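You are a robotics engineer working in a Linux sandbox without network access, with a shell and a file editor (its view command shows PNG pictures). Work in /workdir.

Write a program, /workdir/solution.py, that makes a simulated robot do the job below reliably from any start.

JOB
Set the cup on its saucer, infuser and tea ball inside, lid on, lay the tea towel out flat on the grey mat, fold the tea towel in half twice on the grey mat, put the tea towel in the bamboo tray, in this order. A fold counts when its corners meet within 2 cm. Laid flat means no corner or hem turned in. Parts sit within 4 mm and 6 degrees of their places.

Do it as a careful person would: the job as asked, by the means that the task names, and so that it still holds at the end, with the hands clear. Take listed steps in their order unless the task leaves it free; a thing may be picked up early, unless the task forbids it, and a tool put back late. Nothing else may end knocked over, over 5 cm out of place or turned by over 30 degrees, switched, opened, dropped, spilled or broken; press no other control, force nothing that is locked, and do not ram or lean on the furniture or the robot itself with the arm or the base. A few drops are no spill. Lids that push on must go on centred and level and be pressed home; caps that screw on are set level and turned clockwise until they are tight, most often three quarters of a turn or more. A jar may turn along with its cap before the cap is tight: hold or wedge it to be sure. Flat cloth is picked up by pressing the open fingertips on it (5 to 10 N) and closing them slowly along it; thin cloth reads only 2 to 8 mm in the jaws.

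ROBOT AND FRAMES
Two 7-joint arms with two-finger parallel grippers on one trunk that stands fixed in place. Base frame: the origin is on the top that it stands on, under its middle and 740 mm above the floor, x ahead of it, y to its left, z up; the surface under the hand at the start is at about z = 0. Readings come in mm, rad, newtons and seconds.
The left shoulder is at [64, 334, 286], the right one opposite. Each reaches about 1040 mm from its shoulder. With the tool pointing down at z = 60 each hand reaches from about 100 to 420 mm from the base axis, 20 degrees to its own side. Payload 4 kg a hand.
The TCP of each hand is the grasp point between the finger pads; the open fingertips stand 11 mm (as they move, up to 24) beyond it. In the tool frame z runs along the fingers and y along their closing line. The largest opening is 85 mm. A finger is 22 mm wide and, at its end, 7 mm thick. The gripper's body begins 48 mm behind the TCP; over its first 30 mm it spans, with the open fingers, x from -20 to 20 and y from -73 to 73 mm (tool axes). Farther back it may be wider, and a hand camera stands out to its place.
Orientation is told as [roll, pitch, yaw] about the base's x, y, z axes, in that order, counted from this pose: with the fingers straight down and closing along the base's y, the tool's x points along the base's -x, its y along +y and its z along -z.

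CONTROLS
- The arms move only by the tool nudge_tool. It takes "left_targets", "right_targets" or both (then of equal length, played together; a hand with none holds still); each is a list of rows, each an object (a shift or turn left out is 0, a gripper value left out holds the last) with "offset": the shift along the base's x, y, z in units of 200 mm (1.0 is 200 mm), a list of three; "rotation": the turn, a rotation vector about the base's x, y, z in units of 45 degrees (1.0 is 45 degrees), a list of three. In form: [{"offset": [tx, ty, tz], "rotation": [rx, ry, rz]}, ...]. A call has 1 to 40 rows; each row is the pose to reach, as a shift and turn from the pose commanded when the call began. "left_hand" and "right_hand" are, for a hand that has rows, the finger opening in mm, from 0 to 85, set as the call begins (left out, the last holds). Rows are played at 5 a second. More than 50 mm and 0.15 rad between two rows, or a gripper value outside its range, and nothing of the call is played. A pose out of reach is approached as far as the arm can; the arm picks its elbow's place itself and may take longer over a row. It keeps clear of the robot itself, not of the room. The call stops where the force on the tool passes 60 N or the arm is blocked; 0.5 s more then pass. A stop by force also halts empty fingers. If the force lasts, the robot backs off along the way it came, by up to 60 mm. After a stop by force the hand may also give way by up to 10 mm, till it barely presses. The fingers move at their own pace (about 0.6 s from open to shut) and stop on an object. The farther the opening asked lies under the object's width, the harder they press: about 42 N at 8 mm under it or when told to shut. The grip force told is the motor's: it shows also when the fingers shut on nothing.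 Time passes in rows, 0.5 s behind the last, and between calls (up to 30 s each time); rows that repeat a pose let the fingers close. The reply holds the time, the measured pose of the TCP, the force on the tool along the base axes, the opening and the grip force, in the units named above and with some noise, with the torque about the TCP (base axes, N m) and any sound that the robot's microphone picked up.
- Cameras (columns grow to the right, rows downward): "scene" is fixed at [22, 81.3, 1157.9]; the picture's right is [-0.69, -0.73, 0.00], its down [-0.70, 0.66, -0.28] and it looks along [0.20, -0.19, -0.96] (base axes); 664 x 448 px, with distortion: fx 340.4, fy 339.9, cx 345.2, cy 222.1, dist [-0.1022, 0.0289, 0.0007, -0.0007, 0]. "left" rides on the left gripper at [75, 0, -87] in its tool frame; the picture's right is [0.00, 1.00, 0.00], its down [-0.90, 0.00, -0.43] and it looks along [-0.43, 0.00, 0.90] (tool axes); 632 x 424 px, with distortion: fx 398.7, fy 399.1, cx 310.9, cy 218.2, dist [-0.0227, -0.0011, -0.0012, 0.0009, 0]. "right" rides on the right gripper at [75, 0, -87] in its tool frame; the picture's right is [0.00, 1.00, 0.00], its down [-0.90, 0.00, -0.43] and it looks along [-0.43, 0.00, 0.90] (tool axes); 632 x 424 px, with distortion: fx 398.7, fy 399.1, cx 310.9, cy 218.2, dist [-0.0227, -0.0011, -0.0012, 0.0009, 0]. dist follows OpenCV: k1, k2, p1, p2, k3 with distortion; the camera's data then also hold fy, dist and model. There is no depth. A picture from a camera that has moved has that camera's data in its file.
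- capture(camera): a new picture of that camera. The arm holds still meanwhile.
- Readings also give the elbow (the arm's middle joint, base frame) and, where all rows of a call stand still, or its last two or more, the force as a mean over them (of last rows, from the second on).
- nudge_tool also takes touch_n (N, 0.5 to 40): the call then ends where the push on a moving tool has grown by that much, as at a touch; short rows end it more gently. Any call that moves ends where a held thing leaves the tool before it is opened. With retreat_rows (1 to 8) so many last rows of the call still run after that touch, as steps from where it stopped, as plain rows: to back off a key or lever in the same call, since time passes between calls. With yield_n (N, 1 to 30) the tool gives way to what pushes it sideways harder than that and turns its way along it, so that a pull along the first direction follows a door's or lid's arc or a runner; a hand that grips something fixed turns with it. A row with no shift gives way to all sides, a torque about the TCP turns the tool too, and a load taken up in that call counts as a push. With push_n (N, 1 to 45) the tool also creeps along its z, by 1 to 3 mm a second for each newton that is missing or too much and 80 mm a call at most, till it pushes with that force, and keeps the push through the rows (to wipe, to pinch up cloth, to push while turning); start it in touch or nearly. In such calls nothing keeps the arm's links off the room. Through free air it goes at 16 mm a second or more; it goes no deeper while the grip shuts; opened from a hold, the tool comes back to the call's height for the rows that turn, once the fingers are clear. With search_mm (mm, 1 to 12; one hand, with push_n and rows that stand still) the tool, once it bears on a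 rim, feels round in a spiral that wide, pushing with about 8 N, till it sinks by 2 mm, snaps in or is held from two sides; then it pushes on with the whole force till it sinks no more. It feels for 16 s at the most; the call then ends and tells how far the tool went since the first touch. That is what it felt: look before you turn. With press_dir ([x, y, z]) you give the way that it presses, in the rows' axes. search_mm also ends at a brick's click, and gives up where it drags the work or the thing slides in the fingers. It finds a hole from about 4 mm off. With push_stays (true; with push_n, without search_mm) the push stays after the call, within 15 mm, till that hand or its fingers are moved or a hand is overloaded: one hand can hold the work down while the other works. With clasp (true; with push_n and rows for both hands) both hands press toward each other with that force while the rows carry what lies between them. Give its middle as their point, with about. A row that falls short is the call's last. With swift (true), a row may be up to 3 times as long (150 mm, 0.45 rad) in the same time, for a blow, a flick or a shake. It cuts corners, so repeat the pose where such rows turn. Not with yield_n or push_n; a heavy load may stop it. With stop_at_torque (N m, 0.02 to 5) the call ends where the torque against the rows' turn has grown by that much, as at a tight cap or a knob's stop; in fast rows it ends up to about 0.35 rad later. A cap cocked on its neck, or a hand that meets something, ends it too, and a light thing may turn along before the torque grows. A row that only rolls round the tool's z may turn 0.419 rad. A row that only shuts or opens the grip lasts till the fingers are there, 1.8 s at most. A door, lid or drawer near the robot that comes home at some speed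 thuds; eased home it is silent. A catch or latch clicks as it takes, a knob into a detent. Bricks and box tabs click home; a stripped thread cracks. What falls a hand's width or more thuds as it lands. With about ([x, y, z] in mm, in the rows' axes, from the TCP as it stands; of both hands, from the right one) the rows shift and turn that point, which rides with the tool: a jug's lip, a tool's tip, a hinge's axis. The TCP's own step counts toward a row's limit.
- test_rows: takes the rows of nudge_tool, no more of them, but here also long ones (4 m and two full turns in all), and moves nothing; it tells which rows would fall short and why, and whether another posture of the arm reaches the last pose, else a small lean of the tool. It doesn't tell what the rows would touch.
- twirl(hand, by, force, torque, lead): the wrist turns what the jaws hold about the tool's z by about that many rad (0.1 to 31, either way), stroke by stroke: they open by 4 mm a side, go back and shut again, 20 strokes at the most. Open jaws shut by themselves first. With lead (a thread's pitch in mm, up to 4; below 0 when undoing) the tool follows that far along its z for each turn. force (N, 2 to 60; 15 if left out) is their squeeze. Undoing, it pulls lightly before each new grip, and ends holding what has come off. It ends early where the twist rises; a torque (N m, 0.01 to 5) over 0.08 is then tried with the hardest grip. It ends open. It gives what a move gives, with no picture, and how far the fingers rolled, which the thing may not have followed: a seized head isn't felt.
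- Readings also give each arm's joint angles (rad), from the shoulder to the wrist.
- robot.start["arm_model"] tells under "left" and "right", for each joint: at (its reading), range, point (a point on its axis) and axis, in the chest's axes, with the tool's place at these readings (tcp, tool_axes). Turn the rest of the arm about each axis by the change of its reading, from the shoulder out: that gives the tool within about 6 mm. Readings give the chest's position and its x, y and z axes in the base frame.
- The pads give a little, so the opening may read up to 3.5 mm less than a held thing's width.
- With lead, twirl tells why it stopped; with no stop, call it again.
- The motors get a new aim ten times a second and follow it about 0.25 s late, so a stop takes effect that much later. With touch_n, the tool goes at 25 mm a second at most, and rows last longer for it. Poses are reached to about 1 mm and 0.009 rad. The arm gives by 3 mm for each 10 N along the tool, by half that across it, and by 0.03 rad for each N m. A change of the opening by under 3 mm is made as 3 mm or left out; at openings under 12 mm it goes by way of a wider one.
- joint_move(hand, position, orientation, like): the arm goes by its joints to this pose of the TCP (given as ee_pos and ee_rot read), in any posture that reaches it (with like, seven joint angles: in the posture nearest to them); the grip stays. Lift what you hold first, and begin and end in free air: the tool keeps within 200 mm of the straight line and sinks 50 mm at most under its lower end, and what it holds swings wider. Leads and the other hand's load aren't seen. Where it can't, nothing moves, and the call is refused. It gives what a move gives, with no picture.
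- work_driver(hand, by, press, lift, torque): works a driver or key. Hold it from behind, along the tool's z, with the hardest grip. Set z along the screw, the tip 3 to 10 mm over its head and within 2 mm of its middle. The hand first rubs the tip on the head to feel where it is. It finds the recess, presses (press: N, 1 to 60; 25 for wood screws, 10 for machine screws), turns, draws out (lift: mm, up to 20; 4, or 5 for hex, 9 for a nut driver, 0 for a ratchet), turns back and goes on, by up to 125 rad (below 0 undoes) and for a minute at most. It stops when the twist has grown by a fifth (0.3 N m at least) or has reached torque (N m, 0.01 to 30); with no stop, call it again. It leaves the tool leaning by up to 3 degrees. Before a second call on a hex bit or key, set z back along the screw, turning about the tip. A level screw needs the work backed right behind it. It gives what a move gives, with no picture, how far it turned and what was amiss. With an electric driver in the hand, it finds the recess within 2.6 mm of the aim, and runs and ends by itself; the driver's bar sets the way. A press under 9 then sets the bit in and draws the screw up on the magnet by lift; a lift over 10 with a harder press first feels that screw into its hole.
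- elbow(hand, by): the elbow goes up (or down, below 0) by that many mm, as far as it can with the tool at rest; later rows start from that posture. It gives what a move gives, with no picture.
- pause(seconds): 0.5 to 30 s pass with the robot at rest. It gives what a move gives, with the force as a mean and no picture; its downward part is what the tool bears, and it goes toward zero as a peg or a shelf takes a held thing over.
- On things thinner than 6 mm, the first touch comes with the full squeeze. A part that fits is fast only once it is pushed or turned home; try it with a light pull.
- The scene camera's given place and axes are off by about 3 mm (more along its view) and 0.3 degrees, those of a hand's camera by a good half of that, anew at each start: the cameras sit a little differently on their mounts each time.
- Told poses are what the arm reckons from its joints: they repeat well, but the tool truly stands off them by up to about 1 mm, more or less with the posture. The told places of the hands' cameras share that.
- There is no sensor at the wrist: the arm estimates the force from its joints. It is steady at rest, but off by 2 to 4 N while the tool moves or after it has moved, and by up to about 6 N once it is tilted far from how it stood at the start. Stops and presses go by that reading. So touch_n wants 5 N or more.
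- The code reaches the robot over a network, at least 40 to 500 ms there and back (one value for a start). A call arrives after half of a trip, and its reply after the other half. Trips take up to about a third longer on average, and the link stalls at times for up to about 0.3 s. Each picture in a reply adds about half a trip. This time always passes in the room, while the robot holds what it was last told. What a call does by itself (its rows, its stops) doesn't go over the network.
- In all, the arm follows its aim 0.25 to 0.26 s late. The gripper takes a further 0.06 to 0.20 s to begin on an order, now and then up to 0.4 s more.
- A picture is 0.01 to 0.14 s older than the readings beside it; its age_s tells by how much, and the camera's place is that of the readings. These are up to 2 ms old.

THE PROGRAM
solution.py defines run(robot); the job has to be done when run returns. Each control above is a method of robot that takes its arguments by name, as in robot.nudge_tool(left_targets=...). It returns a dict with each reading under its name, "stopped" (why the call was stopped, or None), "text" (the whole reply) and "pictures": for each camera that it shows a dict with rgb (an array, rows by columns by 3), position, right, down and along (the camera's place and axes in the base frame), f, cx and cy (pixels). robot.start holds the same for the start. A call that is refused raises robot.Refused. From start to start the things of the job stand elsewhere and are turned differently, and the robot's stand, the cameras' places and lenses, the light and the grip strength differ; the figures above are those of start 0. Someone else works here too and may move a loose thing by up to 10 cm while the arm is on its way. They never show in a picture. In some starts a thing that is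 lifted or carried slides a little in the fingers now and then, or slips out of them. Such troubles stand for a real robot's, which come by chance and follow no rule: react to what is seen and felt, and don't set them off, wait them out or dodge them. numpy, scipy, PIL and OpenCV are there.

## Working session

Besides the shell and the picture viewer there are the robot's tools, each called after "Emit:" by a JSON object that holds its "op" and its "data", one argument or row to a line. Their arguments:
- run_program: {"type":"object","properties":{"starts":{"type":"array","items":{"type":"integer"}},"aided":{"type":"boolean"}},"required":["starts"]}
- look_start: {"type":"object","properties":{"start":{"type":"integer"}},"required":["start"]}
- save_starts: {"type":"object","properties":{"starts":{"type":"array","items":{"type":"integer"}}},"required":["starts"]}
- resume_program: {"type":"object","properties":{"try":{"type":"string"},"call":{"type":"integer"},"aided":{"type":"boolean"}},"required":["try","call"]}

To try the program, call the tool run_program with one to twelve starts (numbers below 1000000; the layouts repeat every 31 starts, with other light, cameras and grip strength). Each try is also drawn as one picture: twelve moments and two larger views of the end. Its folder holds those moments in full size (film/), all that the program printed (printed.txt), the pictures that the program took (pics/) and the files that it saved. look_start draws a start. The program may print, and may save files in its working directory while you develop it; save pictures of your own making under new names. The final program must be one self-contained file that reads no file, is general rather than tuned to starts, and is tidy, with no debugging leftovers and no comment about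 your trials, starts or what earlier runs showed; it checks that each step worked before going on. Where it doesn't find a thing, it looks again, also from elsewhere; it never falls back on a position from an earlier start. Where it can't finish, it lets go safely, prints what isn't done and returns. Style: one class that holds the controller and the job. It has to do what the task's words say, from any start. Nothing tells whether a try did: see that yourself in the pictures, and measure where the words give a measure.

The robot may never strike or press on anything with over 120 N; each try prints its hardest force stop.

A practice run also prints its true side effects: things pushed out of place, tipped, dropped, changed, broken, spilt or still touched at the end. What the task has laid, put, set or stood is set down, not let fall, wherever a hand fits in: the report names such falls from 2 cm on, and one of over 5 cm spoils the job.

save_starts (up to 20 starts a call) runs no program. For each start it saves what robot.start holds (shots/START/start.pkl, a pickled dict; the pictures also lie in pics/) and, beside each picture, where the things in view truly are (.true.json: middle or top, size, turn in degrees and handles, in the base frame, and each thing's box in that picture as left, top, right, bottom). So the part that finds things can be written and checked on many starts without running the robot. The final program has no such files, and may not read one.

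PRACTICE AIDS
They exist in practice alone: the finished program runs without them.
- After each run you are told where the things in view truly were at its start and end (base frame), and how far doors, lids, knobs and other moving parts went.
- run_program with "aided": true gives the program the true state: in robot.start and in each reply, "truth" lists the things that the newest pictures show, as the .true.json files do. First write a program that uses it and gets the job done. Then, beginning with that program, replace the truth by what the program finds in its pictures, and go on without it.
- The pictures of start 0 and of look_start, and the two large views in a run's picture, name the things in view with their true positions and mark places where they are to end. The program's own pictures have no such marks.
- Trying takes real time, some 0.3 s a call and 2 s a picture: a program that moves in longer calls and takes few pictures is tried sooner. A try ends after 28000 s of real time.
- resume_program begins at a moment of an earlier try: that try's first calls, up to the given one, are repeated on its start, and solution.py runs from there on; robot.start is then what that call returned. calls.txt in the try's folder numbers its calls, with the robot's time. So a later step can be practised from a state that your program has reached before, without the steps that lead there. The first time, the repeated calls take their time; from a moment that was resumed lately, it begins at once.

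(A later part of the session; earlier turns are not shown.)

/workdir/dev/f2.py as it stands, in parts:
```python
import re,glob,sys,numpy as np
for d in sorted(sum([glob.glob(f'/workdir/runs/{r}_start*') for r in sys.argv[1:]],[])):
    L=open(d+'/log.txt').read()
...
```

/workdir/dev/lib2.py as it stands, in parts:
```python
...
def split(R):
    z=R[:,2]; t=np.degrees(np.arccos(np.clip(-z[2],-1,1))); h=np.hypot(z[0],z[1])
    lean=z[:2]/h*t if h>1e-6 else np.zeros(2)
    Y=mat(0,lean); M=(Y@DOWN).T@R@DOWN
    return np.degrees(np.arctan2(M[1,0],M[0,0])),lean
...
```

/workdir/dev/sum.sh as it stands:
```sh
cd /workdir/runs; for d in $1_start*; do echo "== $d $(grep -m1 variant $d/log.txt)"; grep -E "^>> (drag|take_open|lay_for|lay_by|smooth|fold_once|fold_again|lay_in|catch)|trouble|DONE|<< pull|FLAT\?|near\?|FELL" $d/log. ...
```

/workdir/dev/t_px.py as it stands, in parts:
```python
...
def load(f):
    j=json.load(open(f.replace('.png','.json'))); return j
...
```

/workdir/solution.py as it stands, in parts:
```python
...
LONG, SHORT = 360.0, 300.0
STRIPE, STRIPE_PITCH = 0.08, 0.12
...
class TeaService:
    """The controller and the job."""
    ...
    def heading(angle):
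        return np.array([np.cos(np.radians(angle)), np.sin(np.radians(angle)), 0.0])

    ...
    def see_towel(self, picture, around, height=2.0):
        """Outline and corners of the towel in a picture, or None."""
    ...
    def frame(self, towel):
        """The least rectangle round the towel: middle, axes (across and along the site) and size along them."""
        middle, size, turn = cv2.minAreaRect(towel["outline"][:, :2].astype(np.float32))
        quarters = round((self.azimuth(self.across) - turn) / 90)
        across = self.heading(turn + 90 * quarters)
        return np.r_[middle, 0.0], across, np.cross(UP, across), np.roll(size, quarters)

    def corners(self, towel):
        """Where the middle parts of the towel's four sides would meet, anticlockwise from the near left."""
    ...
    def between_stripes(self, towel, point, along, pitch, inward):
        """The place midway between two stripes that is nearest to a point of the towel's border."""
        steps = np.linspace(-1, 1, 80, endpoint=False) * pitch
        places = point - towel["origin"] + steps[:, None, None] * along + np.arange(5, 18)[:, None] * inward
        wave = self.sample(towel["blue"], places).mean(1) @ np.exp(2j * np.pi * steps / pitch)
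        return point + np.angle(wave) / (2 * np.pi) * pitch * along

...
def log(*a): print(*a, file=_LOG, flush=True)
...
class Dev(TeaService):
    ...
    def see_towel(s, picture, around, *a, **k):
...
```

```bash
cd /workdir/dev; bash sum.sh 140; python3 f2.py 140
```

```text
== 140_start125 >> variant 13.5 0
D 430 N 257 H nT(0.8) S flat=T(1.4) fold_once fold_again lay_in_tray DONE 337.3 
 fold_once spread 9 [[8, 2], [2, 1], [4, 5]] 0.51 12.0 |  [301.9 182.3] fill 0.947 az -45.4
 fold_again spread 24 [[1, 9, -4, -5], [5, -13, 2, 6], [1, 8, 1, 6]] 0.26 28.0 |  [183.4 155.5] fill 0.918 az -39.6
 lay_in_tray spread 20 [[-5, 0, 0, 4], [7, -10, 1, 1], [5, 13, 9, 15]] 0.26 21.0 |  [177.5 152.5] fill 0.943 az -43.3
== 140_start129 >> variant 15.5 8
D 258 H nT(1.4) S flat=T(1.5) fold_once !stopped in row 14 (left hand): the held thing left the tool DONE 145.4 
== 140_start131 >> variant 18 0
D 455 N 256 H nT(2.1) S flat=T(1.8) fold_once fold_again lay_in_tray DONE 379.6 
 fold_once spread 13 [[10, 1], [0, -1], [7, 13]] 0.51 14.0 |  [302.7 181.5] fill 0.948 az -45.2
 fold_again spread 23 [[2, 6, -4, -4], [6, -12, 0, 6], [1, 8, 1, 18]] 0.26 30.0 |  [184.7 151.1] fill 0.931 az -40.1
 lay_in_tray spread 22 [[0, 6, -3, -3], [7, -11, 0, 4], [5, 12, 5, 25]] 0.27 25.0 |  [179.1 153. ] fill 0.932 az -35.4
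== 140_start134 >> variant 13.5 8
D 445 N 239 H nF(1.8) T 1 274 H nT(-0.8) S flat=T(-1.0) fold_once fold_again lay_in_tray DONE 345.7 
 fold_once spread 6 [[-5, -6], [1, 1], [0, 1]] 0.52 10.0 |  [301.3 178.5] fill 0.959 az -45.3
 fold_again spread 15 [[-2, 8, -4, -3], [0, -5, 2, 2], [2, 8, 2, 5]] 0.26 31.0 |  [178.8 149. ] fill 0.946 az -38.1
 lay_in_tray spread 13 [[-3, 7, -2, -2], [5, -3, -3, 1], [5, 8, 6, 9]] 0.26 22.0 |  [175.5 147.3] fill 0.962 az -39.6
== 140_start136 >> variant 15.5 0
D 443 N 312 N 247 H D 456 N 313 N 246 H D 431 N 313 N 244 H !time DONE 341.9 
== 140_start145 >> variant 18 8
D 440 N 257 H nT(1.6) S flat=T(2.6) fold_once fold_again lay_in_tray DONE 364.4 
 fold_once spread 12 [[11, 10], [1, 1], [4, 0]] 0.51 11.0 |  [303.9 180. ] fill 0.953 az -44.7
 fold_again spread 24 [[1, 8, -3, -6], [5, -13, 7, 1], [2, 9, 1, 5]] 0.26 21.0 |  [187.1 152.4] fill 0.924 az -39.1
 lay_in_tray spread 20 [[-6, -2, 2, 5], [8, -9, 4, -3], [7, 15, 9, 13]] 0.26 26.0 |  [177.1 148.7] fill 0.948 az -42.6
== 140_start155 >> variant 18 0
D 427 N 257 H nF(-2.3) T 1 273 H nT(-0.6) S flat=T(-1.2) fold_once fold_again lay_in_tray DONE 401.6 
 fold_once spread 7 [[-5, -6], [2, 4], [0, 0]] 0.52 9.0 |  [301.9 180.9] fill 0.968 az -45.0
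 fold_again spread 7 [[-2, 4, -3, 1], [3, 1, -1, -3], [2, 3, 4, 5]] 0.26 28.0 |  [179.5 150.4] fill 0.959 az -36.9
 lay_in_tray spread 7 [[-2, 4, -2, 0], [3, 0, -2, -1], [6, 8, 9, 10]] 0.26 26.0 |  [175.9 146.8] fill 0.953 az -40.3
== 140_start157 >> variant 13.5 0
D 433 N 256 H nT(1.5) S flat=T(2.0) fold_once fold_again lay_in_tray DONE 338.0 
 fold_once spread 11 [[8, 4], [0, 3], [7, 4]] 0.51 12.0 |  [302.6 182.1] fill 0.948 az -45.4
 fold_again spread 18 [[0, 6, -2, -4], [7, -10, 2, 1], [1, 7, 1, 14]] 0.26 26.0 |  [186.6 150.8] fill 0.924 az -40.2
 lay_in_tray spread 20 [[0, 6, -3, -2], [8, -10, 1, 1], [5, 12, 5, 19]] 0.26 23.0 |  [180.1 151.7] fill 0.932 az -39.1
== 140_start163 >> variant 15.5 8
D 255 H D 461 N 332 N 250 H 252 H nT(-0.5) S flat=T(-1.2) fold_once fold_again lay_in_tray DONE 468.1 
 fold_once spread 16 [[-1, -6], [4, -1], [16, 2]] 0.51 19.0 |  [300.5 180.7] fill 0.966 az -44.8
 fold_again spread 28 [[4, 12, -10, -7], [-5, -8, 4, 9], [4, 13, 1, 5]] 0.27 30.0 |  [191.1 151.5] fill 0.927 az -42.3
 lay_in_tray spread 26 [[2, 11, -8, -5], [-2, -8, 3, 7], [9, 18, 5, 9]] 0.27 21.0 |  [181.8 149.6] fill 0.941 az -38.0
== 140_start175 >> variant 13.5 8
D 400 N 256 H nT(2.5) S flat=T(1.9) fold_once fold_again lay_in_tray DONE 309.9 
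 fold_once spread 10 [[10, 4], [0, -3], [2, 1]] 0.5 13.0 |  [301.2 180.1] fill 0.943 az -44.8
 fold_again spread 22 [[1, 6, -5, -2], [7, -14, 3, 4], [1, 7, 1, 4]] 0.26 27.0 |  [183.  150.6] fill 0.932 az -40.8
 lay_in_tray spread 22 [[0, 6, -5, -1], [8, -12, 3, 1], [5, 11, 5, 10]] 0.27 20.0 |  [176.3 152.4] fill 0.937 az -43.9
== 140_start180 >> variant 15.5 0
D 462 N 258 H nT(1.9) S flat=T(1.5) fold_once fold_again !the fold came out crooked DONE 268.0 
 fold_once spread 10 [[9, 7], [1, 1], [5, 2]] 0.51 11.0 |  [305.5 181. ] fill 0.949 az -45.0
 fold_again spread 55 [[-25, -21, 25, 22], [15, -3, -8, -3], [1, 11, 4, 7]] 0.29 20.0 |  [214.3 163.8] fill 0.829 az -36.3
== 140_start183 >> variant 18 8
D 327 N 198 H D 453 N 326 N 249 H nT(-0.7) S flat=T(-0.8) fold_once fold_again lay_in_tray DONE 444.3 
 fold_once spread 5 [[4, -1], [2, 2], [2, 2]] 0.52 11.0 |  [296.7 179.3] fill 0.968 az -44.4
 fold_again spread 16 [[-3, 1, 0, 2], [4, -4, 1, -2], [1, 1, 9, 15]] 0.25 22.0 |  [178.6 147.3] fill 0.936 az -36.1
 lay_in_tray spread 31 [[-5, -2, -7, 14], [6, 0, 8, -13], [5, 5, 9, 15]] 0.25 27.0 |  [184.5 145.9] fill 0.890 az -44.2
140_start125 s 7 2 offL 11.8 top 9.5 in 14.0 aside -10 w ['2.5', '4.3'] hang [124 137 111 103] len [ 97 116 100  97] u [-42 -37 -48 -48] pair -8 10 24
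140_start131 s 10 3 offL 12.2 top 9.0 in 15.5 aside -12 w ['2.8', '4.4'] hang [121 135 107  97] len [100 117 104  98] u [-36 -34 -43 -42] pair -6 8 23
140_start134 s -6 -6 offL 10.0 top 13.0 in 7.0 aside -11 w ['2.4', '3.9'] hang [125 131 104  92] len [100 106  98  96] u [-41 -32 -43 -41] pair -4 6 15
140_start145 s 10 12 offL 14.0 top 8.5 in 19.5 aside -13 w ['2.4', '3.2'] hang [127 141  97 101] len [ 98 117  96 103] u [-36 -31 -40 -43] pair -8 9 24
140_start155 s -4 -7 offL 10.2 top 13.0 in 7.5 aside -11 w ['11.2', '3.7'] hang [130 131 112 105] len [102 104 105 108] u [-42 -36 -42 -39] pair 4 2 7
140_start157 s 8 5 offL 8.8 top 5.5 in 12.0 aside -8 w ['2.3', '4.3'] hang [125 137 112 106] len [101 118 106 106] u [-35 -33 -39 -42] pair -3 6 18
140_start163 s -1 -7 offL 14.5 top 16.5 in 12.5 aside -11 w ['2.4', '3.5'] hang [138 143 105  91] len [114 119 103  98] u [-29 -21 -43 -38] pair -13 16 28
140_start175 s 10 3 offL 9.2 top 6.0 in 12.5 aside -9 w ['2.5', '4.0'] hang [125 141 106  99] len [ 99 120 102 101] u [-35 -32 -42 -40] pair -7 7 22
140_start180 s 9 6 offL 12.8 top 9.0 in 16.5 aside -11 w ['2.4', '2.4'] hang [118 135 113  99] len [ 96 115 125 120] u [-48 -47  -2  -4] pair 12 -46 55
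140_start183 s 4 -1 offL 9.2 top 8.5 in 10.0 aside -9 w ['2.9', '4.0'] hang [121 123 101 100] len [ 93 102  98 100] u [-42 -40 -40 -37] pair 0 -2 16
```

```bash
cd /workdir/runs; for d in 138_start* 139_start* 140_start*; do echo -n "$d "; grep -E "PROBE pinched|TRUE (fold_again|lay_in)" $d/log.txt | sed -E 's/.*pinched [0-9]+ (l[0-9.]+) .* (r[0-9.]+) .*/\1 \2/; s/.*TRUE (.).* spread ([0-9]+).*/\1=\2 |/' | tr '\n' ' '; echo; done | grep l; sed -n '/>> lay_in_tray/,$p' 140_start183/log.txt | grep -E "PROBE|TRUE|fold size"|cut -c1-200; sed -n '/>> fold_once/,$p' 140_start129/log.txt | cut -c1-200;  sed -n '/>> fold_again/,$p' 140_start180/log.txt | cut -c1-200 | sed -n 18,34p
```

```text
138_start125 l2.5 r4.7 f=28 | l2.5 r4.7 f=30 | 
138_start129 l2.9 r4.4 f=20 | l3.5 r4.0 l=43 | 
138_start131 l2.8 r3.7 f=21 | l4.4 r7.6 l=28 | 
138_start134 l2.4 r4.5 f=18 | l3.9 r3.3 l=34 | 
138_start148 l2.5 r3.6 f=18 | l4.0 r3.6 l=22 | 
138_start164 l2.4 r4.4 f=19 | 
138_start170 l2.9 r5.2 f=21 | l4.3 r9.2 l=20 | 
138_start175 l2.5 r4.5 f=40 | 
138_start180 l1.7 r2.0 f=46 | l2.4 r2.0 f=22 | l4.4 r4.1 l=29 | 
138_start183 l2.4 r3.6 f=25 | 
139_start125 l2.5 r3.1 f=19 | l4.3 r6.8 l=21 | 
139_start129 l2.4 r4.8 f=34 | l4.0 r2.9 l=34 | 
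139_start131 l2.8 r3.7 f=29 | l4.4 r3.7 l=25 | 
139_start134 l2.4 r3.3 f=33 | l3.9 r3.3 l=30 | 
139_start157 l2.3 r3.2 f=20 | l4.0 r2.9 l=21 | 
139_start175 l2.5 r3.2 f=21 | l4.0 r2.8 l=18 | 
139_start183 l2.4 r3.6 f=19 | l5.5 r3.6 l=24 | 
140_start125 l2.5 r4.7 f=24 | l4.3 r2.5 l=20 | 
140_start131 l2.8 r4.4 f=23 | l4.4 r3.2 l=22 | 
140_start134 l2.4 r3.9 f=15 | l3.9 r2.7 l=13 | 
140_start145 l2.4 r5.2 f=24 | l4.4 r2.8 l=20 | 
140_start155 l11.9 r3.7 f=7 | l4.4 r3.7 l=7 | 
140_start157 l2.3 r4.9 f=18 | l4.0 r2.9 l=20 | 
140_start163 l2.4 r3.5 f=28 | l4.1 r3.2 l=26 | 
140_start175 l2.5 r4.5 f=22 | l4.0 r3.2 l=22 | 
140_start180 l2.4 r2.4 f=55 | 
140_start183 l2.9 r3.6 f=16 | l4.8 r3.6 l=31 | 
   fold size [148.6 179.4] fill 0.936 at [381.4 275.1   0. ] az -44.4
   TRUE push_to_edge spread 22 [[-6, 3, -1, 5], [-2, 1, -1, 2], [-7, -4, 2, 11]] 0.25 23.0
   PROBE clamped 17 167 l4.8 [355. 340.   9.] [[440, 366, -2], [448, 364, -2], [445, 366, 6], [456, 360, 13]]
   PROBE pinched 172 l4.8 [355. 340.   9.] r3.6 [316. 194.   3.] [[441, 363, 0], [448, 359, -1], [446, 360, 7], [457, 354, 14]]
   PROBE over 174 l4.8 [611. 351. 140.] r3.6 [756. 310. 152.] [[568, 357, 83], [570, 361, 82], [569, 373, 97], [575, 395, 81]]
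   PROBE over 176 l4.8 [610. 145.  22.] r3.6 [756. 114.  12.] [[573, 225, 8], [576, 228, 7], [573, 222, 16], [597, 247, 17]]
   fold size [184.5 145.9] fill 0.890 at [664.9 174.7   0. ] az -44.2
   TRUE lay_in_tray spread 31 [[-5, -2, -7, 14], [6, 0, 8, -13], [5, 5, 9, 15]] 0.25 27.0
>> fold_once
   PROBE shear 1.5
>> pinch
#43 t=109.5  L[282.3 132.8 150.1] tw196 [-0.  0.] w37.2 F[ 0  0 -1] R[551.  125.  152.9] tw130 [-9.  0.] w36.7 F[ 1  2 -1] E[ 407. -102.  676.]
#44 t=110.9  L[281.5 133.   35. ] tw196 [ 0. -0.] w37.2 F[ 0 -1 -1] R[550.4 126.   36.3] tw130 [-9.  0.] w36.7 F[0 3 0] E[450. -30. 634.]
#45 t=112.7  L[282.4 134.2  12.6] tw195 [ 0. -0.] w37.2 F[1 0 2] R[551.1 126.6  13.7] tw130 [-9.  0.] w36.3 F[0 1 0] E[455. -11. 621.]
#46 t=114.4  L[282.4 134.3   0.4] tw195 [-0. -0.] w37.6 F[2 0 2] stopped in row 5 (left hand): the force on the tool changed by as much as was asked; the c
#47 t=120.3  L[284.3 132.9   1.5] tw196 [-1.  0.] w1.5 F[2 0 8]
#48 t=122.0  R[551.2 127.1   1.8] tw130 [-9.  0.] w36.7 F[2 1 1] E[458.  -1. 615.] stopped in row 5 (right hand): the force on the tool changed by as much as was asked; the 
#49 t=124.3  R[552.3 128.1   3.1] tw130 [-9. -0.] w2.4 F[2 2 8] E[458.  -2. 615.]
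#50 t=128.8  L[261.5 399.5 164.9] tw165 [-0.  0.] w1.5 F[ 0  1 -1] R[528.4 398.5 160.3] tw113 [ 0. -0.] w2.4 F[ 0  0 -1] E[464.  93. 532.]
#51 t=132.8  L[261.9 128.4   6.3] tw198 [0. 0.] w0.0 F[ 2  0 -1] R[529.7 129.1   8.4] tw129 [-0.  0.] w2.4 F[1 2 1] E[498. -36. 607.] stopped in row 14 (left hand): the held thing left the tool; the c
!! trouble stopped in row 14 (left hand): the held thing left the tool; the commanded pose is now the measured one
#52 t=134.1  L[261.9 128.6   6.1] tw198 [0. 0.] w36.7 F[ 2  0 -1]
#53 t=135.9  L[261.7 129.1  66.1] tw198 [0. 0.] w36.7 F[-1  1 -2]
#54 t=139.4  L[145.6 463.1 239.7] tw180 [ 0. -0.] w36.7 F[0 1 0]
#55 t=140.7  R[529.7 129.    8.5] tw129 [-0.  0.] w37.2 F[0 2 0] E[498. -36. 607.]
#56 t=142.0  R[529.9 129.4  68.4] tw129 [-0.  0.] w37.2 F[ 1  2 -2] E[474. -71. 637.]
#57 t=145.4  R[724.  -31.4 299.9] tw180 [-0.  0.] w37.2 F[0 1 0] E[ 460. -201.  664.]
DONE 145.4
real 640
#87 t=216.8  L[380.5 327.6   1.7] tw175 [-0. 58.] w52.4 F[1 1 0] stopped in row 11 (left hand): the force on the tool changed by as much as was asked; the 
#88 t=218.5  L[381.  333.4  22.3] tw174 [ 0. 58.] w52.4 F[0 0 0]
#89 t=220.2  L[380.2 344.3   7.8] tw173 [-0. 58.] w2.4 F[ 0 -2  2]
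#90 cap left [[218, 359, -4], [509, 354, -8], [515, 357, -5], [227, 360, 2]] 0.5 16.0
   PROBE clamped 20 90 l2.4 [380. 344.   8.] [[227, 360, 2], [218, 359, -4], [509, 354, -8], [515, 357, -5]]
#91 t=224.0  R[368.7 193.7 151.4] tw193 [-8.  0.] w32.3 F[0 0 0] E[298. -77. 690.]
#92 t=225.3  R[368.6 194.5  13.6] tw193 [-8. -0.] w32.3 F[-1  0  0] E[337.  35. 635.]
#93 t=227.0  R[369.  194.8   2.1] tw194 [-8.  0.] w32.3 F[ 0 -1  1] E[344.  45. 628.] stopped in row 5 (right hand): the force on the tool changed by as much as was asked; the 
#94 t=229.5  R[368.  195.7   2.9] tw194 [-8. -0.] w0.3 F[-1  0  8] E[346.  43. 628.]
#95 t=232.1  R[367.1 196.3   3.1] tw193 [-8. -0.] w32.3 F[-1  1  1] E[344.  43. 629.]
#96 t=233.2  R[367.8 186.3  59.2] tw194 [-8. -0.] w32.3 F[0 1 0] E[325. -11. 663.]
#97 t=234.3  R[369.  194.7 151.2] tw193 [-8.  0.] w40.5 F[0 2 0] E[301. -77. 690.]
#98 t=235.6  R[367.6 193.7  13.7] tw193 [-8. -0.] w40.5 F[-1  2  1] E[339.  35. 635.]
#99 t=237.3  R[368.9 194.6   1.4] tw194 [-8.  0.] w40.5 F[-1  0  2] E[344.  44. 628.] stopped in row 5 (right hand): the force on the tool changed by as much as was asked; the 
#100 t=238.8  R[369.5 196.3   2.9] tw194 [-8.  0.] w2.4 F[0 0 8] E[344.  44. 628.]
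#101 cap left [[216, 343, 1], [508, 327, 1], [511, 325, 3], [226, 343, 7]] 0.46 20.0
   PROBE pinched 101 l2.4 [380. 343.   8.] r2.4 [369. 196.   3.] [[226, 343, 7], [216, 343, 1], [508, 327, 1], [511, 325, 3]]
```

```bash
cd /workdir/dev; cat sheet.py; cd ../runs/140_start136; grep -E "^>>|<<|cap|seen" log.txt | cut -c1-170 | head -70; python3 - <<'EOF'
import cv2,glob,numpy as np
fs=sorted(glob.glob('v*.png'))[:16]
ims=[cv2.putText(cv2.resize(cv2.imread(f),(360,360)),f,(5,20),0,.6,(255,255,255),2) for f in fs]
while len(ims)%4: ims.append(ims[0]*0)
cv2.imwrite('/workdir/dev/o.png',np.vstack([np.hstack(ims[i:i+4]) for i in range(0,len(ims),4)]))
EOF
```

```text
import sys,glob,re,pickle,cv2,numpy as np
sys.path.insert(0,'/workdir'); 
src=open('/workdir/solution.py').read().split('import time, os')[0]; exec(src)
run=sys.argv[1]; stage=sys.argv[2]; half=int(sys.argv[3]); zoom=float(sys.argv[4]); cols=int(sys.argv[5]); only=sys.argv[6:] 
S=TeaService.__new__(TeaService); ims=[]
Q=.5**.5
for d in sorted(glob.glob(f'/workdir/runs/{run}_*'),key=lambda d:int(d.split('start')[-1])):
    if only and d.split('start')[-1] not in only: continue
    last=None
    for l in open(d+'/log.txt'):
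        if l.startswith('   seen'): last=int(l.split()[1])
        if re.search(stage,l):
            p=pickle.load(open(glob.glob(f'{d}/v{last:02d}_*.pkl')[0],'rb')); cs=p['cs']; c=np.array(p['around'])
            if half<100: c=cs.mean(0)
            n=int(2*half*zoom); a,b=np.meshgrid(np.linspace(-half,half,n),np.linspace(half,-half,n))
            P=np.stack([c[0]+Q*(a+b),c[1]+Q*(b-a),0*a+5],-1); px=S.project(p['picture'],P).astype(np.float32)
            im=cv2.remap(p['picture']['rgb'],px[...,0],px[...,1],cv2.INTER_CUBIC)[:,:,::-1].copy()
            for k,q in enumerate(cs):
                e=q-p['picture']['position']; q=q+e*(5-q[2])/e[2]-c; xy=(int((Q*(q[0]-q[1])+half)*zoom),int((half-Q*(q[0]+q[1]))*zoom)); cv2.circle(im,xy,3,[(0,0,255),(0,255,0),(0,255,255),(255,0,255)][k],-1)
            cv2.putText(im,d.split('start')[-1],(4,18),0,.6,(0,255,255),2); ims.append(im)
while len(ims)%cols: ims.append(0*ims[0])
cv2.imwrite('o.png',np.vstack([np.hstack(ims[i:i+cols]) for i in range(0,len(ims),cols)]))
>> variant 15.5 0
#2 cap left [[917, -101, 1], [806, -78, 1], [706, 33, 1], [820, 32, 3]] 0.25 55.0
#4 cap right [[917, -101, 1], [806, -78, 1], [706, 33, 1], [820, 32, 3]] 0.25 55.0
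#6 cap left [[917, -101, 1], [806, -78, 1], [706, 33, 1], [820, 32, 3]] 0.25 55.0
>> find_parts
#8 cap left [[917, -101, 1], [806, -78, 1], [706, 33, 1], [820, 32, 3]] 0.25 55.0
>> search_towel
#10 cap scene [[917, -101, 1], [806, -78, 1], [706, 33, 1], [820, 32, 3]] 0.25 55.0
   seen 1 whole True area 0.047 [([647, -2], 0.76)]
#12 cap right [[917, -101, 1], [806, -78, 1], [706, 33, 1], [820, 32, 3]] 0.25 55.0
   seen 2 whole True area 0.239 [([920, -108], 0.42), ([817, 30], 0.76), ([713, -116], 0.37)]
>> best_hem_hold
>> drag_by_corner
>> pinch 37.0
>> second_corner left
#20 cap left [[449, 86, 1], [329, 121, 1], [494, -18, 1], [648, -124, 7]] 0.45 39.0
   seen 3 whole True area 0.418 [([633, -126], 0.52), ([327, 120], 0.87)]
>> pinch
>> stretch_and_lay
>> pull_taut
<< pull_taut 443.063512283537
>> lay_for_next_corner 443.063512283537
>> second_corner right
#32 cap right [[434, 175, 6], [258, 8, 8], [513, 209, 1], [684, -11, 1]] 0.51 36.0
   seen 4 whole False area 0.450 [([510, 206], 0.88)]
>> pinch
>> pull_taut
<< pull_taut 312.41598767494577
>> lay_for_next_corner 312.41598767494577
>> second_corner right
#44 cap right [[410, 100, 1], [271, 13, 5], [540, -173, 12], [657, 50, 5]] 0.72 33.0
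   seen 5 whole False area 0.642 []
>> pinch
>> pull_taut
<< pull_taut 247.52495169769935
>> lay_by_hem 247.52495169769935
#56 cap left [[477, -41, 28], [243, -66, 16], [359, 154, 18], [523, 180, 1]] 0.58 35.0
   seen 6 whole False area 0.556 [([522, 180], 0.78)]
>> search_towel 2.0
#58 cap scene [[477, -41, 28], [243, -66, 16], [359, 154, 18], [523, 180, 1]] 0.58 35.0
   seen 7 whole True area 0.534 [([530, 181], 0.7)]
#60 cap right [[477, -41, 28], [243, -66, 16], [359, 154, 18], [523, 180, 1]] 0.58 35.0
   seen 8 whole True area 0.562 [([522, 180], 0.77)]
>> best_hem_hold
>> drag_by_corner
>> pinch 37.0
>> second_corner left
#68 cap left [[465, 68, 2], [305, 104, 1], [491, 21, 17], [650, -118, 8]] 0.47 42.0
   seen 9 whole True area 0.438 [([638, -122], 0.44), ([302, 103], 0.39)]
>> pinch
>> stretch_and_lay
>> pull_taut
<< pull_taut 456.22292566274336
>> lay_for_next_corner 456.22292566274336
>> second_corner right
#80 cap right [[429, 115, 3], [257, 2, 8], [513, 194, 1], [692, -8, 1]] 0.48 37.0
   seen 10 whole False area 0.419 [([510, 192], 0.86)]
>> pinch
>> pull_taut
<< pull_taut 313.4967295187933
>> lay_for_next_corner 313.4967295187933
>> second_corner right
#92 cap right [[380, 122, 13], [266, 11, 8], [539, -170, 4], [653, 47, 8]] 0.71 33.0
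   seen 11 whole False area 0.636 [([654, 44], 0.4)]
>> pinch
>> pull_taut
<< pull_taut 246.91133164635582
>> lay_by_hem 246.91133164635582
#104 cap left [[484, -25, 22], [277, -123, 16], [338, 130, 1], [520, 197, 1]] 0.63 37.0
   seen 12 whole True area 0.594 [([525, -62], 0.49)]
```

View /workdir/dev/o.png

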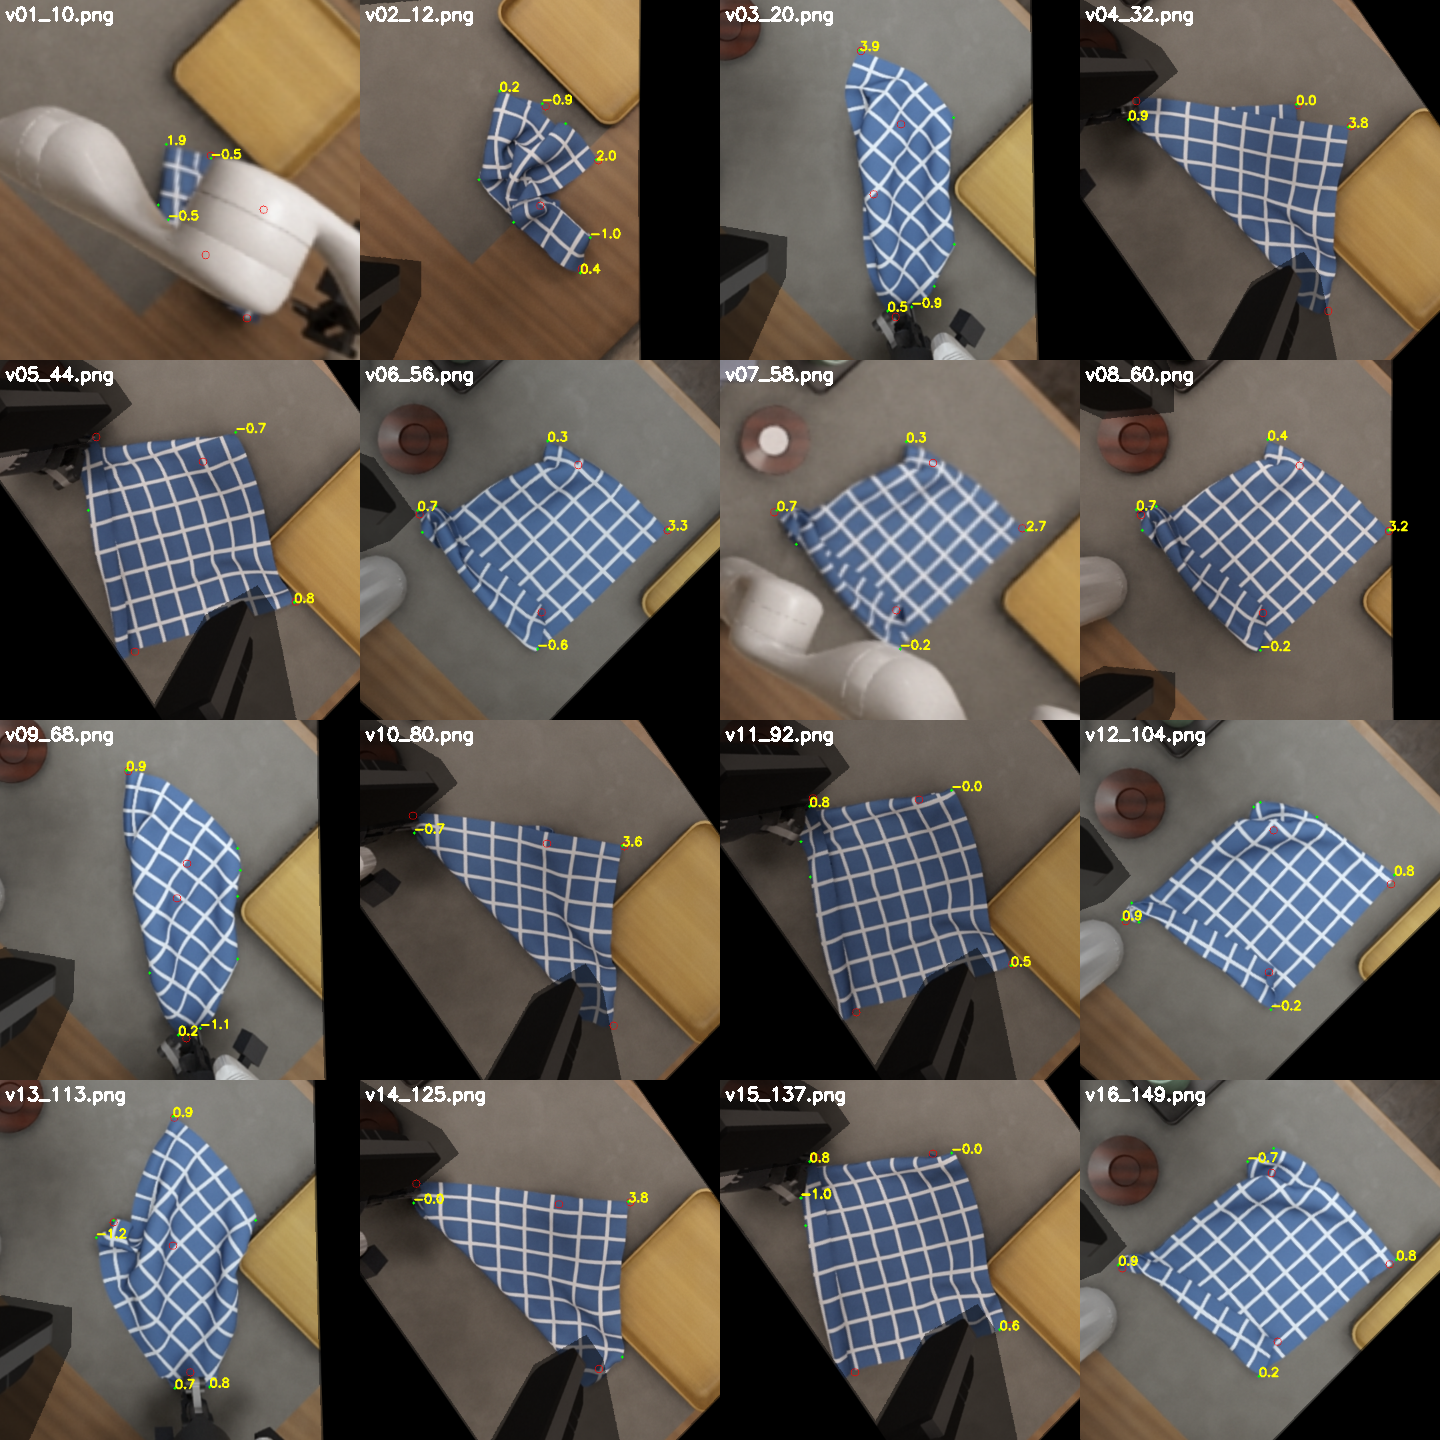

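```bash
cd /workdir/dev; cat > f3.py <<'EOF'
import re,glob,sys,numpy as np,pickle,cv2
src=open('/workdir/solution.py').read().split('import time, os')[0]; exec(src)
S=TeaService.__new__(TeaService); S.across=S.heading(-45); S.along=S.heading(45)
Q=.5**.5
UV=lambda p: np.array([Q*(p[0]-p[1]),Q*(p[0]+p[1]),p[2]])
for d in sorted(sum([glob.glob(f'/workdir/runs/{r}_start*') for r in sys.argv[1:]],[])):
    L=open(d+'/log.txt').read()
    for part in L.split('>> fold_again')[1:]:
        part=part.split('>> lay_in_tray')[0].split('!! trouble')[0]
        P=[l for l in part.split('\n') if 'PROBE' in l]
        if len(P)<1: continue
        c=np.array(eval(P[0][P[0].index('[['):]))
        k=int(re.search(r'seen (\d+)',part).group(1)); p=pickle.load(open(glob.glob(f'{d}/v{k:02d}_*.pkl')[0],'rb'))
        t=S.see_towel(p['picture'],p['around'],5); _,ac,al,sz=S.frame(t); cs=S.corners(t)
        un=cs[2:].mean(0); st=[S.between_stripes(t,un-b*al,ac,STRIPE_PITCH*SHORT,-al) for b in (0,35)]
        top=c[[0,3],0].mean()
        m=re.search(r'R\[ *([-0-9.]+) +([-0-9.]+) +([-0-9.]+) *\] tw\d+ \[[^\]]*\] w([0-9]\.[0-9])',part.split('PROBE clamped')[1])
        m0=re.search(r'R\[ *([-0-9.]+) +([-0-9.]+) +([-0-9.]+) *\][^\n]*stopped',part.split('PROBE clamped')[1])
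        fold=UV(cs[:2].mean(0))
        print(d[-12:],'union-top %.1f stripes-top %.1f %.1f'%(UV(un)[0]-top,UV(st[0])[0]-top,UV(st[1])[0]-top),'| seen fold-true %.1f'%(fold[1]-c[:,1].mean()+178),'tip-seen %.1f'%(float(m0.group(2))-fold[1]),'tip-true %.1f'%(float(m0.group(2))-c[:,1].mean()+178),'du %.1f'%(float(m0.group(1))-c[:,0].mean()),'w',m.group(4), 'left-aim %.1f'%(float(re.search(r'l[0-9.]+ \[ *([0-9.]+)',P[0]).group(1))-UV(un)[0]))
EOF
python3 f3.py 138 139 140
```

```text
138_start125 union-top -0.5 stripes-top -0.4 -0.8 | seen fold-true 13.6 tip-seen 8.9 tip-true 22.5 du 1.8 w 4.7 left-aim 13.0
138_start125 union-top 4.0 stripes-top 1.3 1.5 | seen fold-true 2.7 tip-seen 7.8 tip-true 10.5 du 0.8 w 4.7 left-aim 13.5
138_start129 union-top -3.4 stripes-top -3.4 -3.9 | seen fold-true 7.0 tip-seen 7.8 tip-true 14.8 du -0.9 w 4.4 left-aim 12.9
138_start131 union-top -4.7 stripes-top -1.5 -2.6 | seen fold-true 3.9 tip-seen 8.3 tip-true 12.2 du 0.1 w 3.7 left-aim 13.7
138_start134 union-top 1.0 stripes-top -1.4 -0.3 | seen fold-true 4.8 tip-seen 8.4 tip-true 13.2 du -0.2 w 4.5 left-aim 12.5
138_start148 union-top -1.7 stripes-top 0.3 0.1 | seen fold-true 10.1 tip-seen 8.0 tip-true 18.2 du 0.7 w 3.6 left-aim 12.7
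138_start164 union-top -4.8 stripes-top -3.1 -3.3 | seen fold-true 7.9 tip-seen 7.9 tip-true 15.8 du -0.6 w 4.4 left-aim 12.8
138_start170 union-top -2.5 stripes-top 0.6 -0.1 | seen fold-true 7.4 tip-seen 7.8 tip-true 15.2 du 2.2 w 5.2 left-aim 13.5
138_start175 union-top 1.1 stripes-top -1.5 -0.9 | seen fold-true 9.4 tip-seen 8.6 tip-true 18.0 du -0.8 w 4.5 left-aim 13.4
138_start180 union-top -0.4 stripes-top 0.3 -0.4 | seen fold-true 11.2 tip-seen 8.4 tip-true 19.6 du -0.4 w 2.0 left-aim 13.9
138_start180 union-top -4.2 stripes-top -0.3 -0.1 | seen fold-true 8.7 tip-seen 7.6 tip-true 16.3 du 4.7 w 2.0 left-aim 12.7
138_start183 union-top -5.8 stripes-top -2.8 -3.0 | seen fold-true 6.4 tip-seen 9.0 tip-true 15.4 du -1.3 w 3.6 left-aim 13.3
139_start125 union-top -5.9 stripes-top -0.4 -0.7 | seen fold-true 5.9 tip-seen 8.5 tip-true 14.3 du 3.7 w 3.1 left-aim 15.4
139_start129 union-top -5.6 stripes-top -5.1 -5.7 | seen fold-true 6.8 tip-seen 9.6 tip-true 16.4 du 0.3 w 4.8 left-aim 16.6
139_start131 union-top 1.5 stripes-top -1.1 -1.7 | seen fold-true 3.4 tip-seen 9.5 tip-true 12.8 du 1.4 w 3.7 left-aim 16.0
139_start134 union-top 0.8 stripes-top -3.7 -2.7 | seen fold-true 4.0 tip-seen 9.8 tip-true 13.8 du 0.6 w 3.3 left-aim 16.2
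139_start157 union-top -7.4 stripes-top -2.6 -3.4 | seen fold-true 7.3 tip-seen 9.1 tip-true 16.3 du 0.6 w 3.2 left-aim 16.4
139_start175 union-top -5.3 stripes-top 0.2 -0.0 | seen fold-true 7.8 tip-seen 8.8 tip-true 16.6 du 3.1 w 3.2 left-aim 16.3
139_start180 union-top -4.4 stripes-top 0.8 0.0 | seen fold-true 6.4 tip-seen 10.0 tip-true 16.3 du 6.2 w 0.0 left-aim 15.4
139_start183 union-top 0.4 stripes-top -1.5 -0.9 | seen fold-true 6.7 tip-seen 9.1 tip-true 15.8 du 3.3 w 3.6 left-aim 15.6
140_start125 union-top -2.4 stripes-top 1.1 0.6 | seen fold-true 4.3 tip-seen 8.1 tip-true 12.4 du 0.8 w 4.7 left-aim 11.9
140_start131 union-top -3.0 stripes-top 0.5 -0.5 | seen fold-true 4.0 tip-seen 9.0 tip-true 13.1 du -1.1 w 4.4 left-aim 12.0
140_start134 union-top 0.5 stripes-top -2.1 -1.3 | seen fold-true 6.6 tip-seen 8.5 tip-true 15.1 du -0.5 w 3.9 left-aim 12.5
140_start145 union-top -4.3 stripes-top 1.0 -0.1 | seen fold-true 6.1 tip-seen 8.2 tip-true 14.3 du 2.4 w 5.2 left-aim 12.8
140_start155 union-top 0.9 stripes-top -1.7 -1.5 | seen fold-true 9.4 tip-seen 8.3 tip-true 17.7 du -0.6 w 3.7 left-aim 12.1
140_start157 union-top -6.6 stripes-top -0.1 -0.3 | seen fold-true 6.9 tip-seen 8.4 tip-true 15.2 du 0.2 w 4.9 left-aim 12.1
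140_start163 union-top 4.5 stripes-top 0.8 1.0 | seen fold-true 6.7 tip-seen 8.9 tip-true 15.6 du 3.6 w 1.1 left-aim 12.0
140_start175 union-top -5.1 stripes-top 0.0 -0.2 | seen fold-true 8.7 tip-seen 8.6 tip-true 17.3 du -0.4 w 4.5 left-aim 11.1
140_start180 union-top -2.3 stripes-top 2.0 1.1 | seen fold-true 6.8 tip-seen 8.5 tip-true 15.3 du 1.8 w 0.3 left-aim 11.3
140_start183 union-top -4.0 stripes-top -3.5 -3.7 | seen fold-true 5.1 tip-seen 8.2 tip-true 13.3 du -1.1 w 3.6 left-aim 12.5
```

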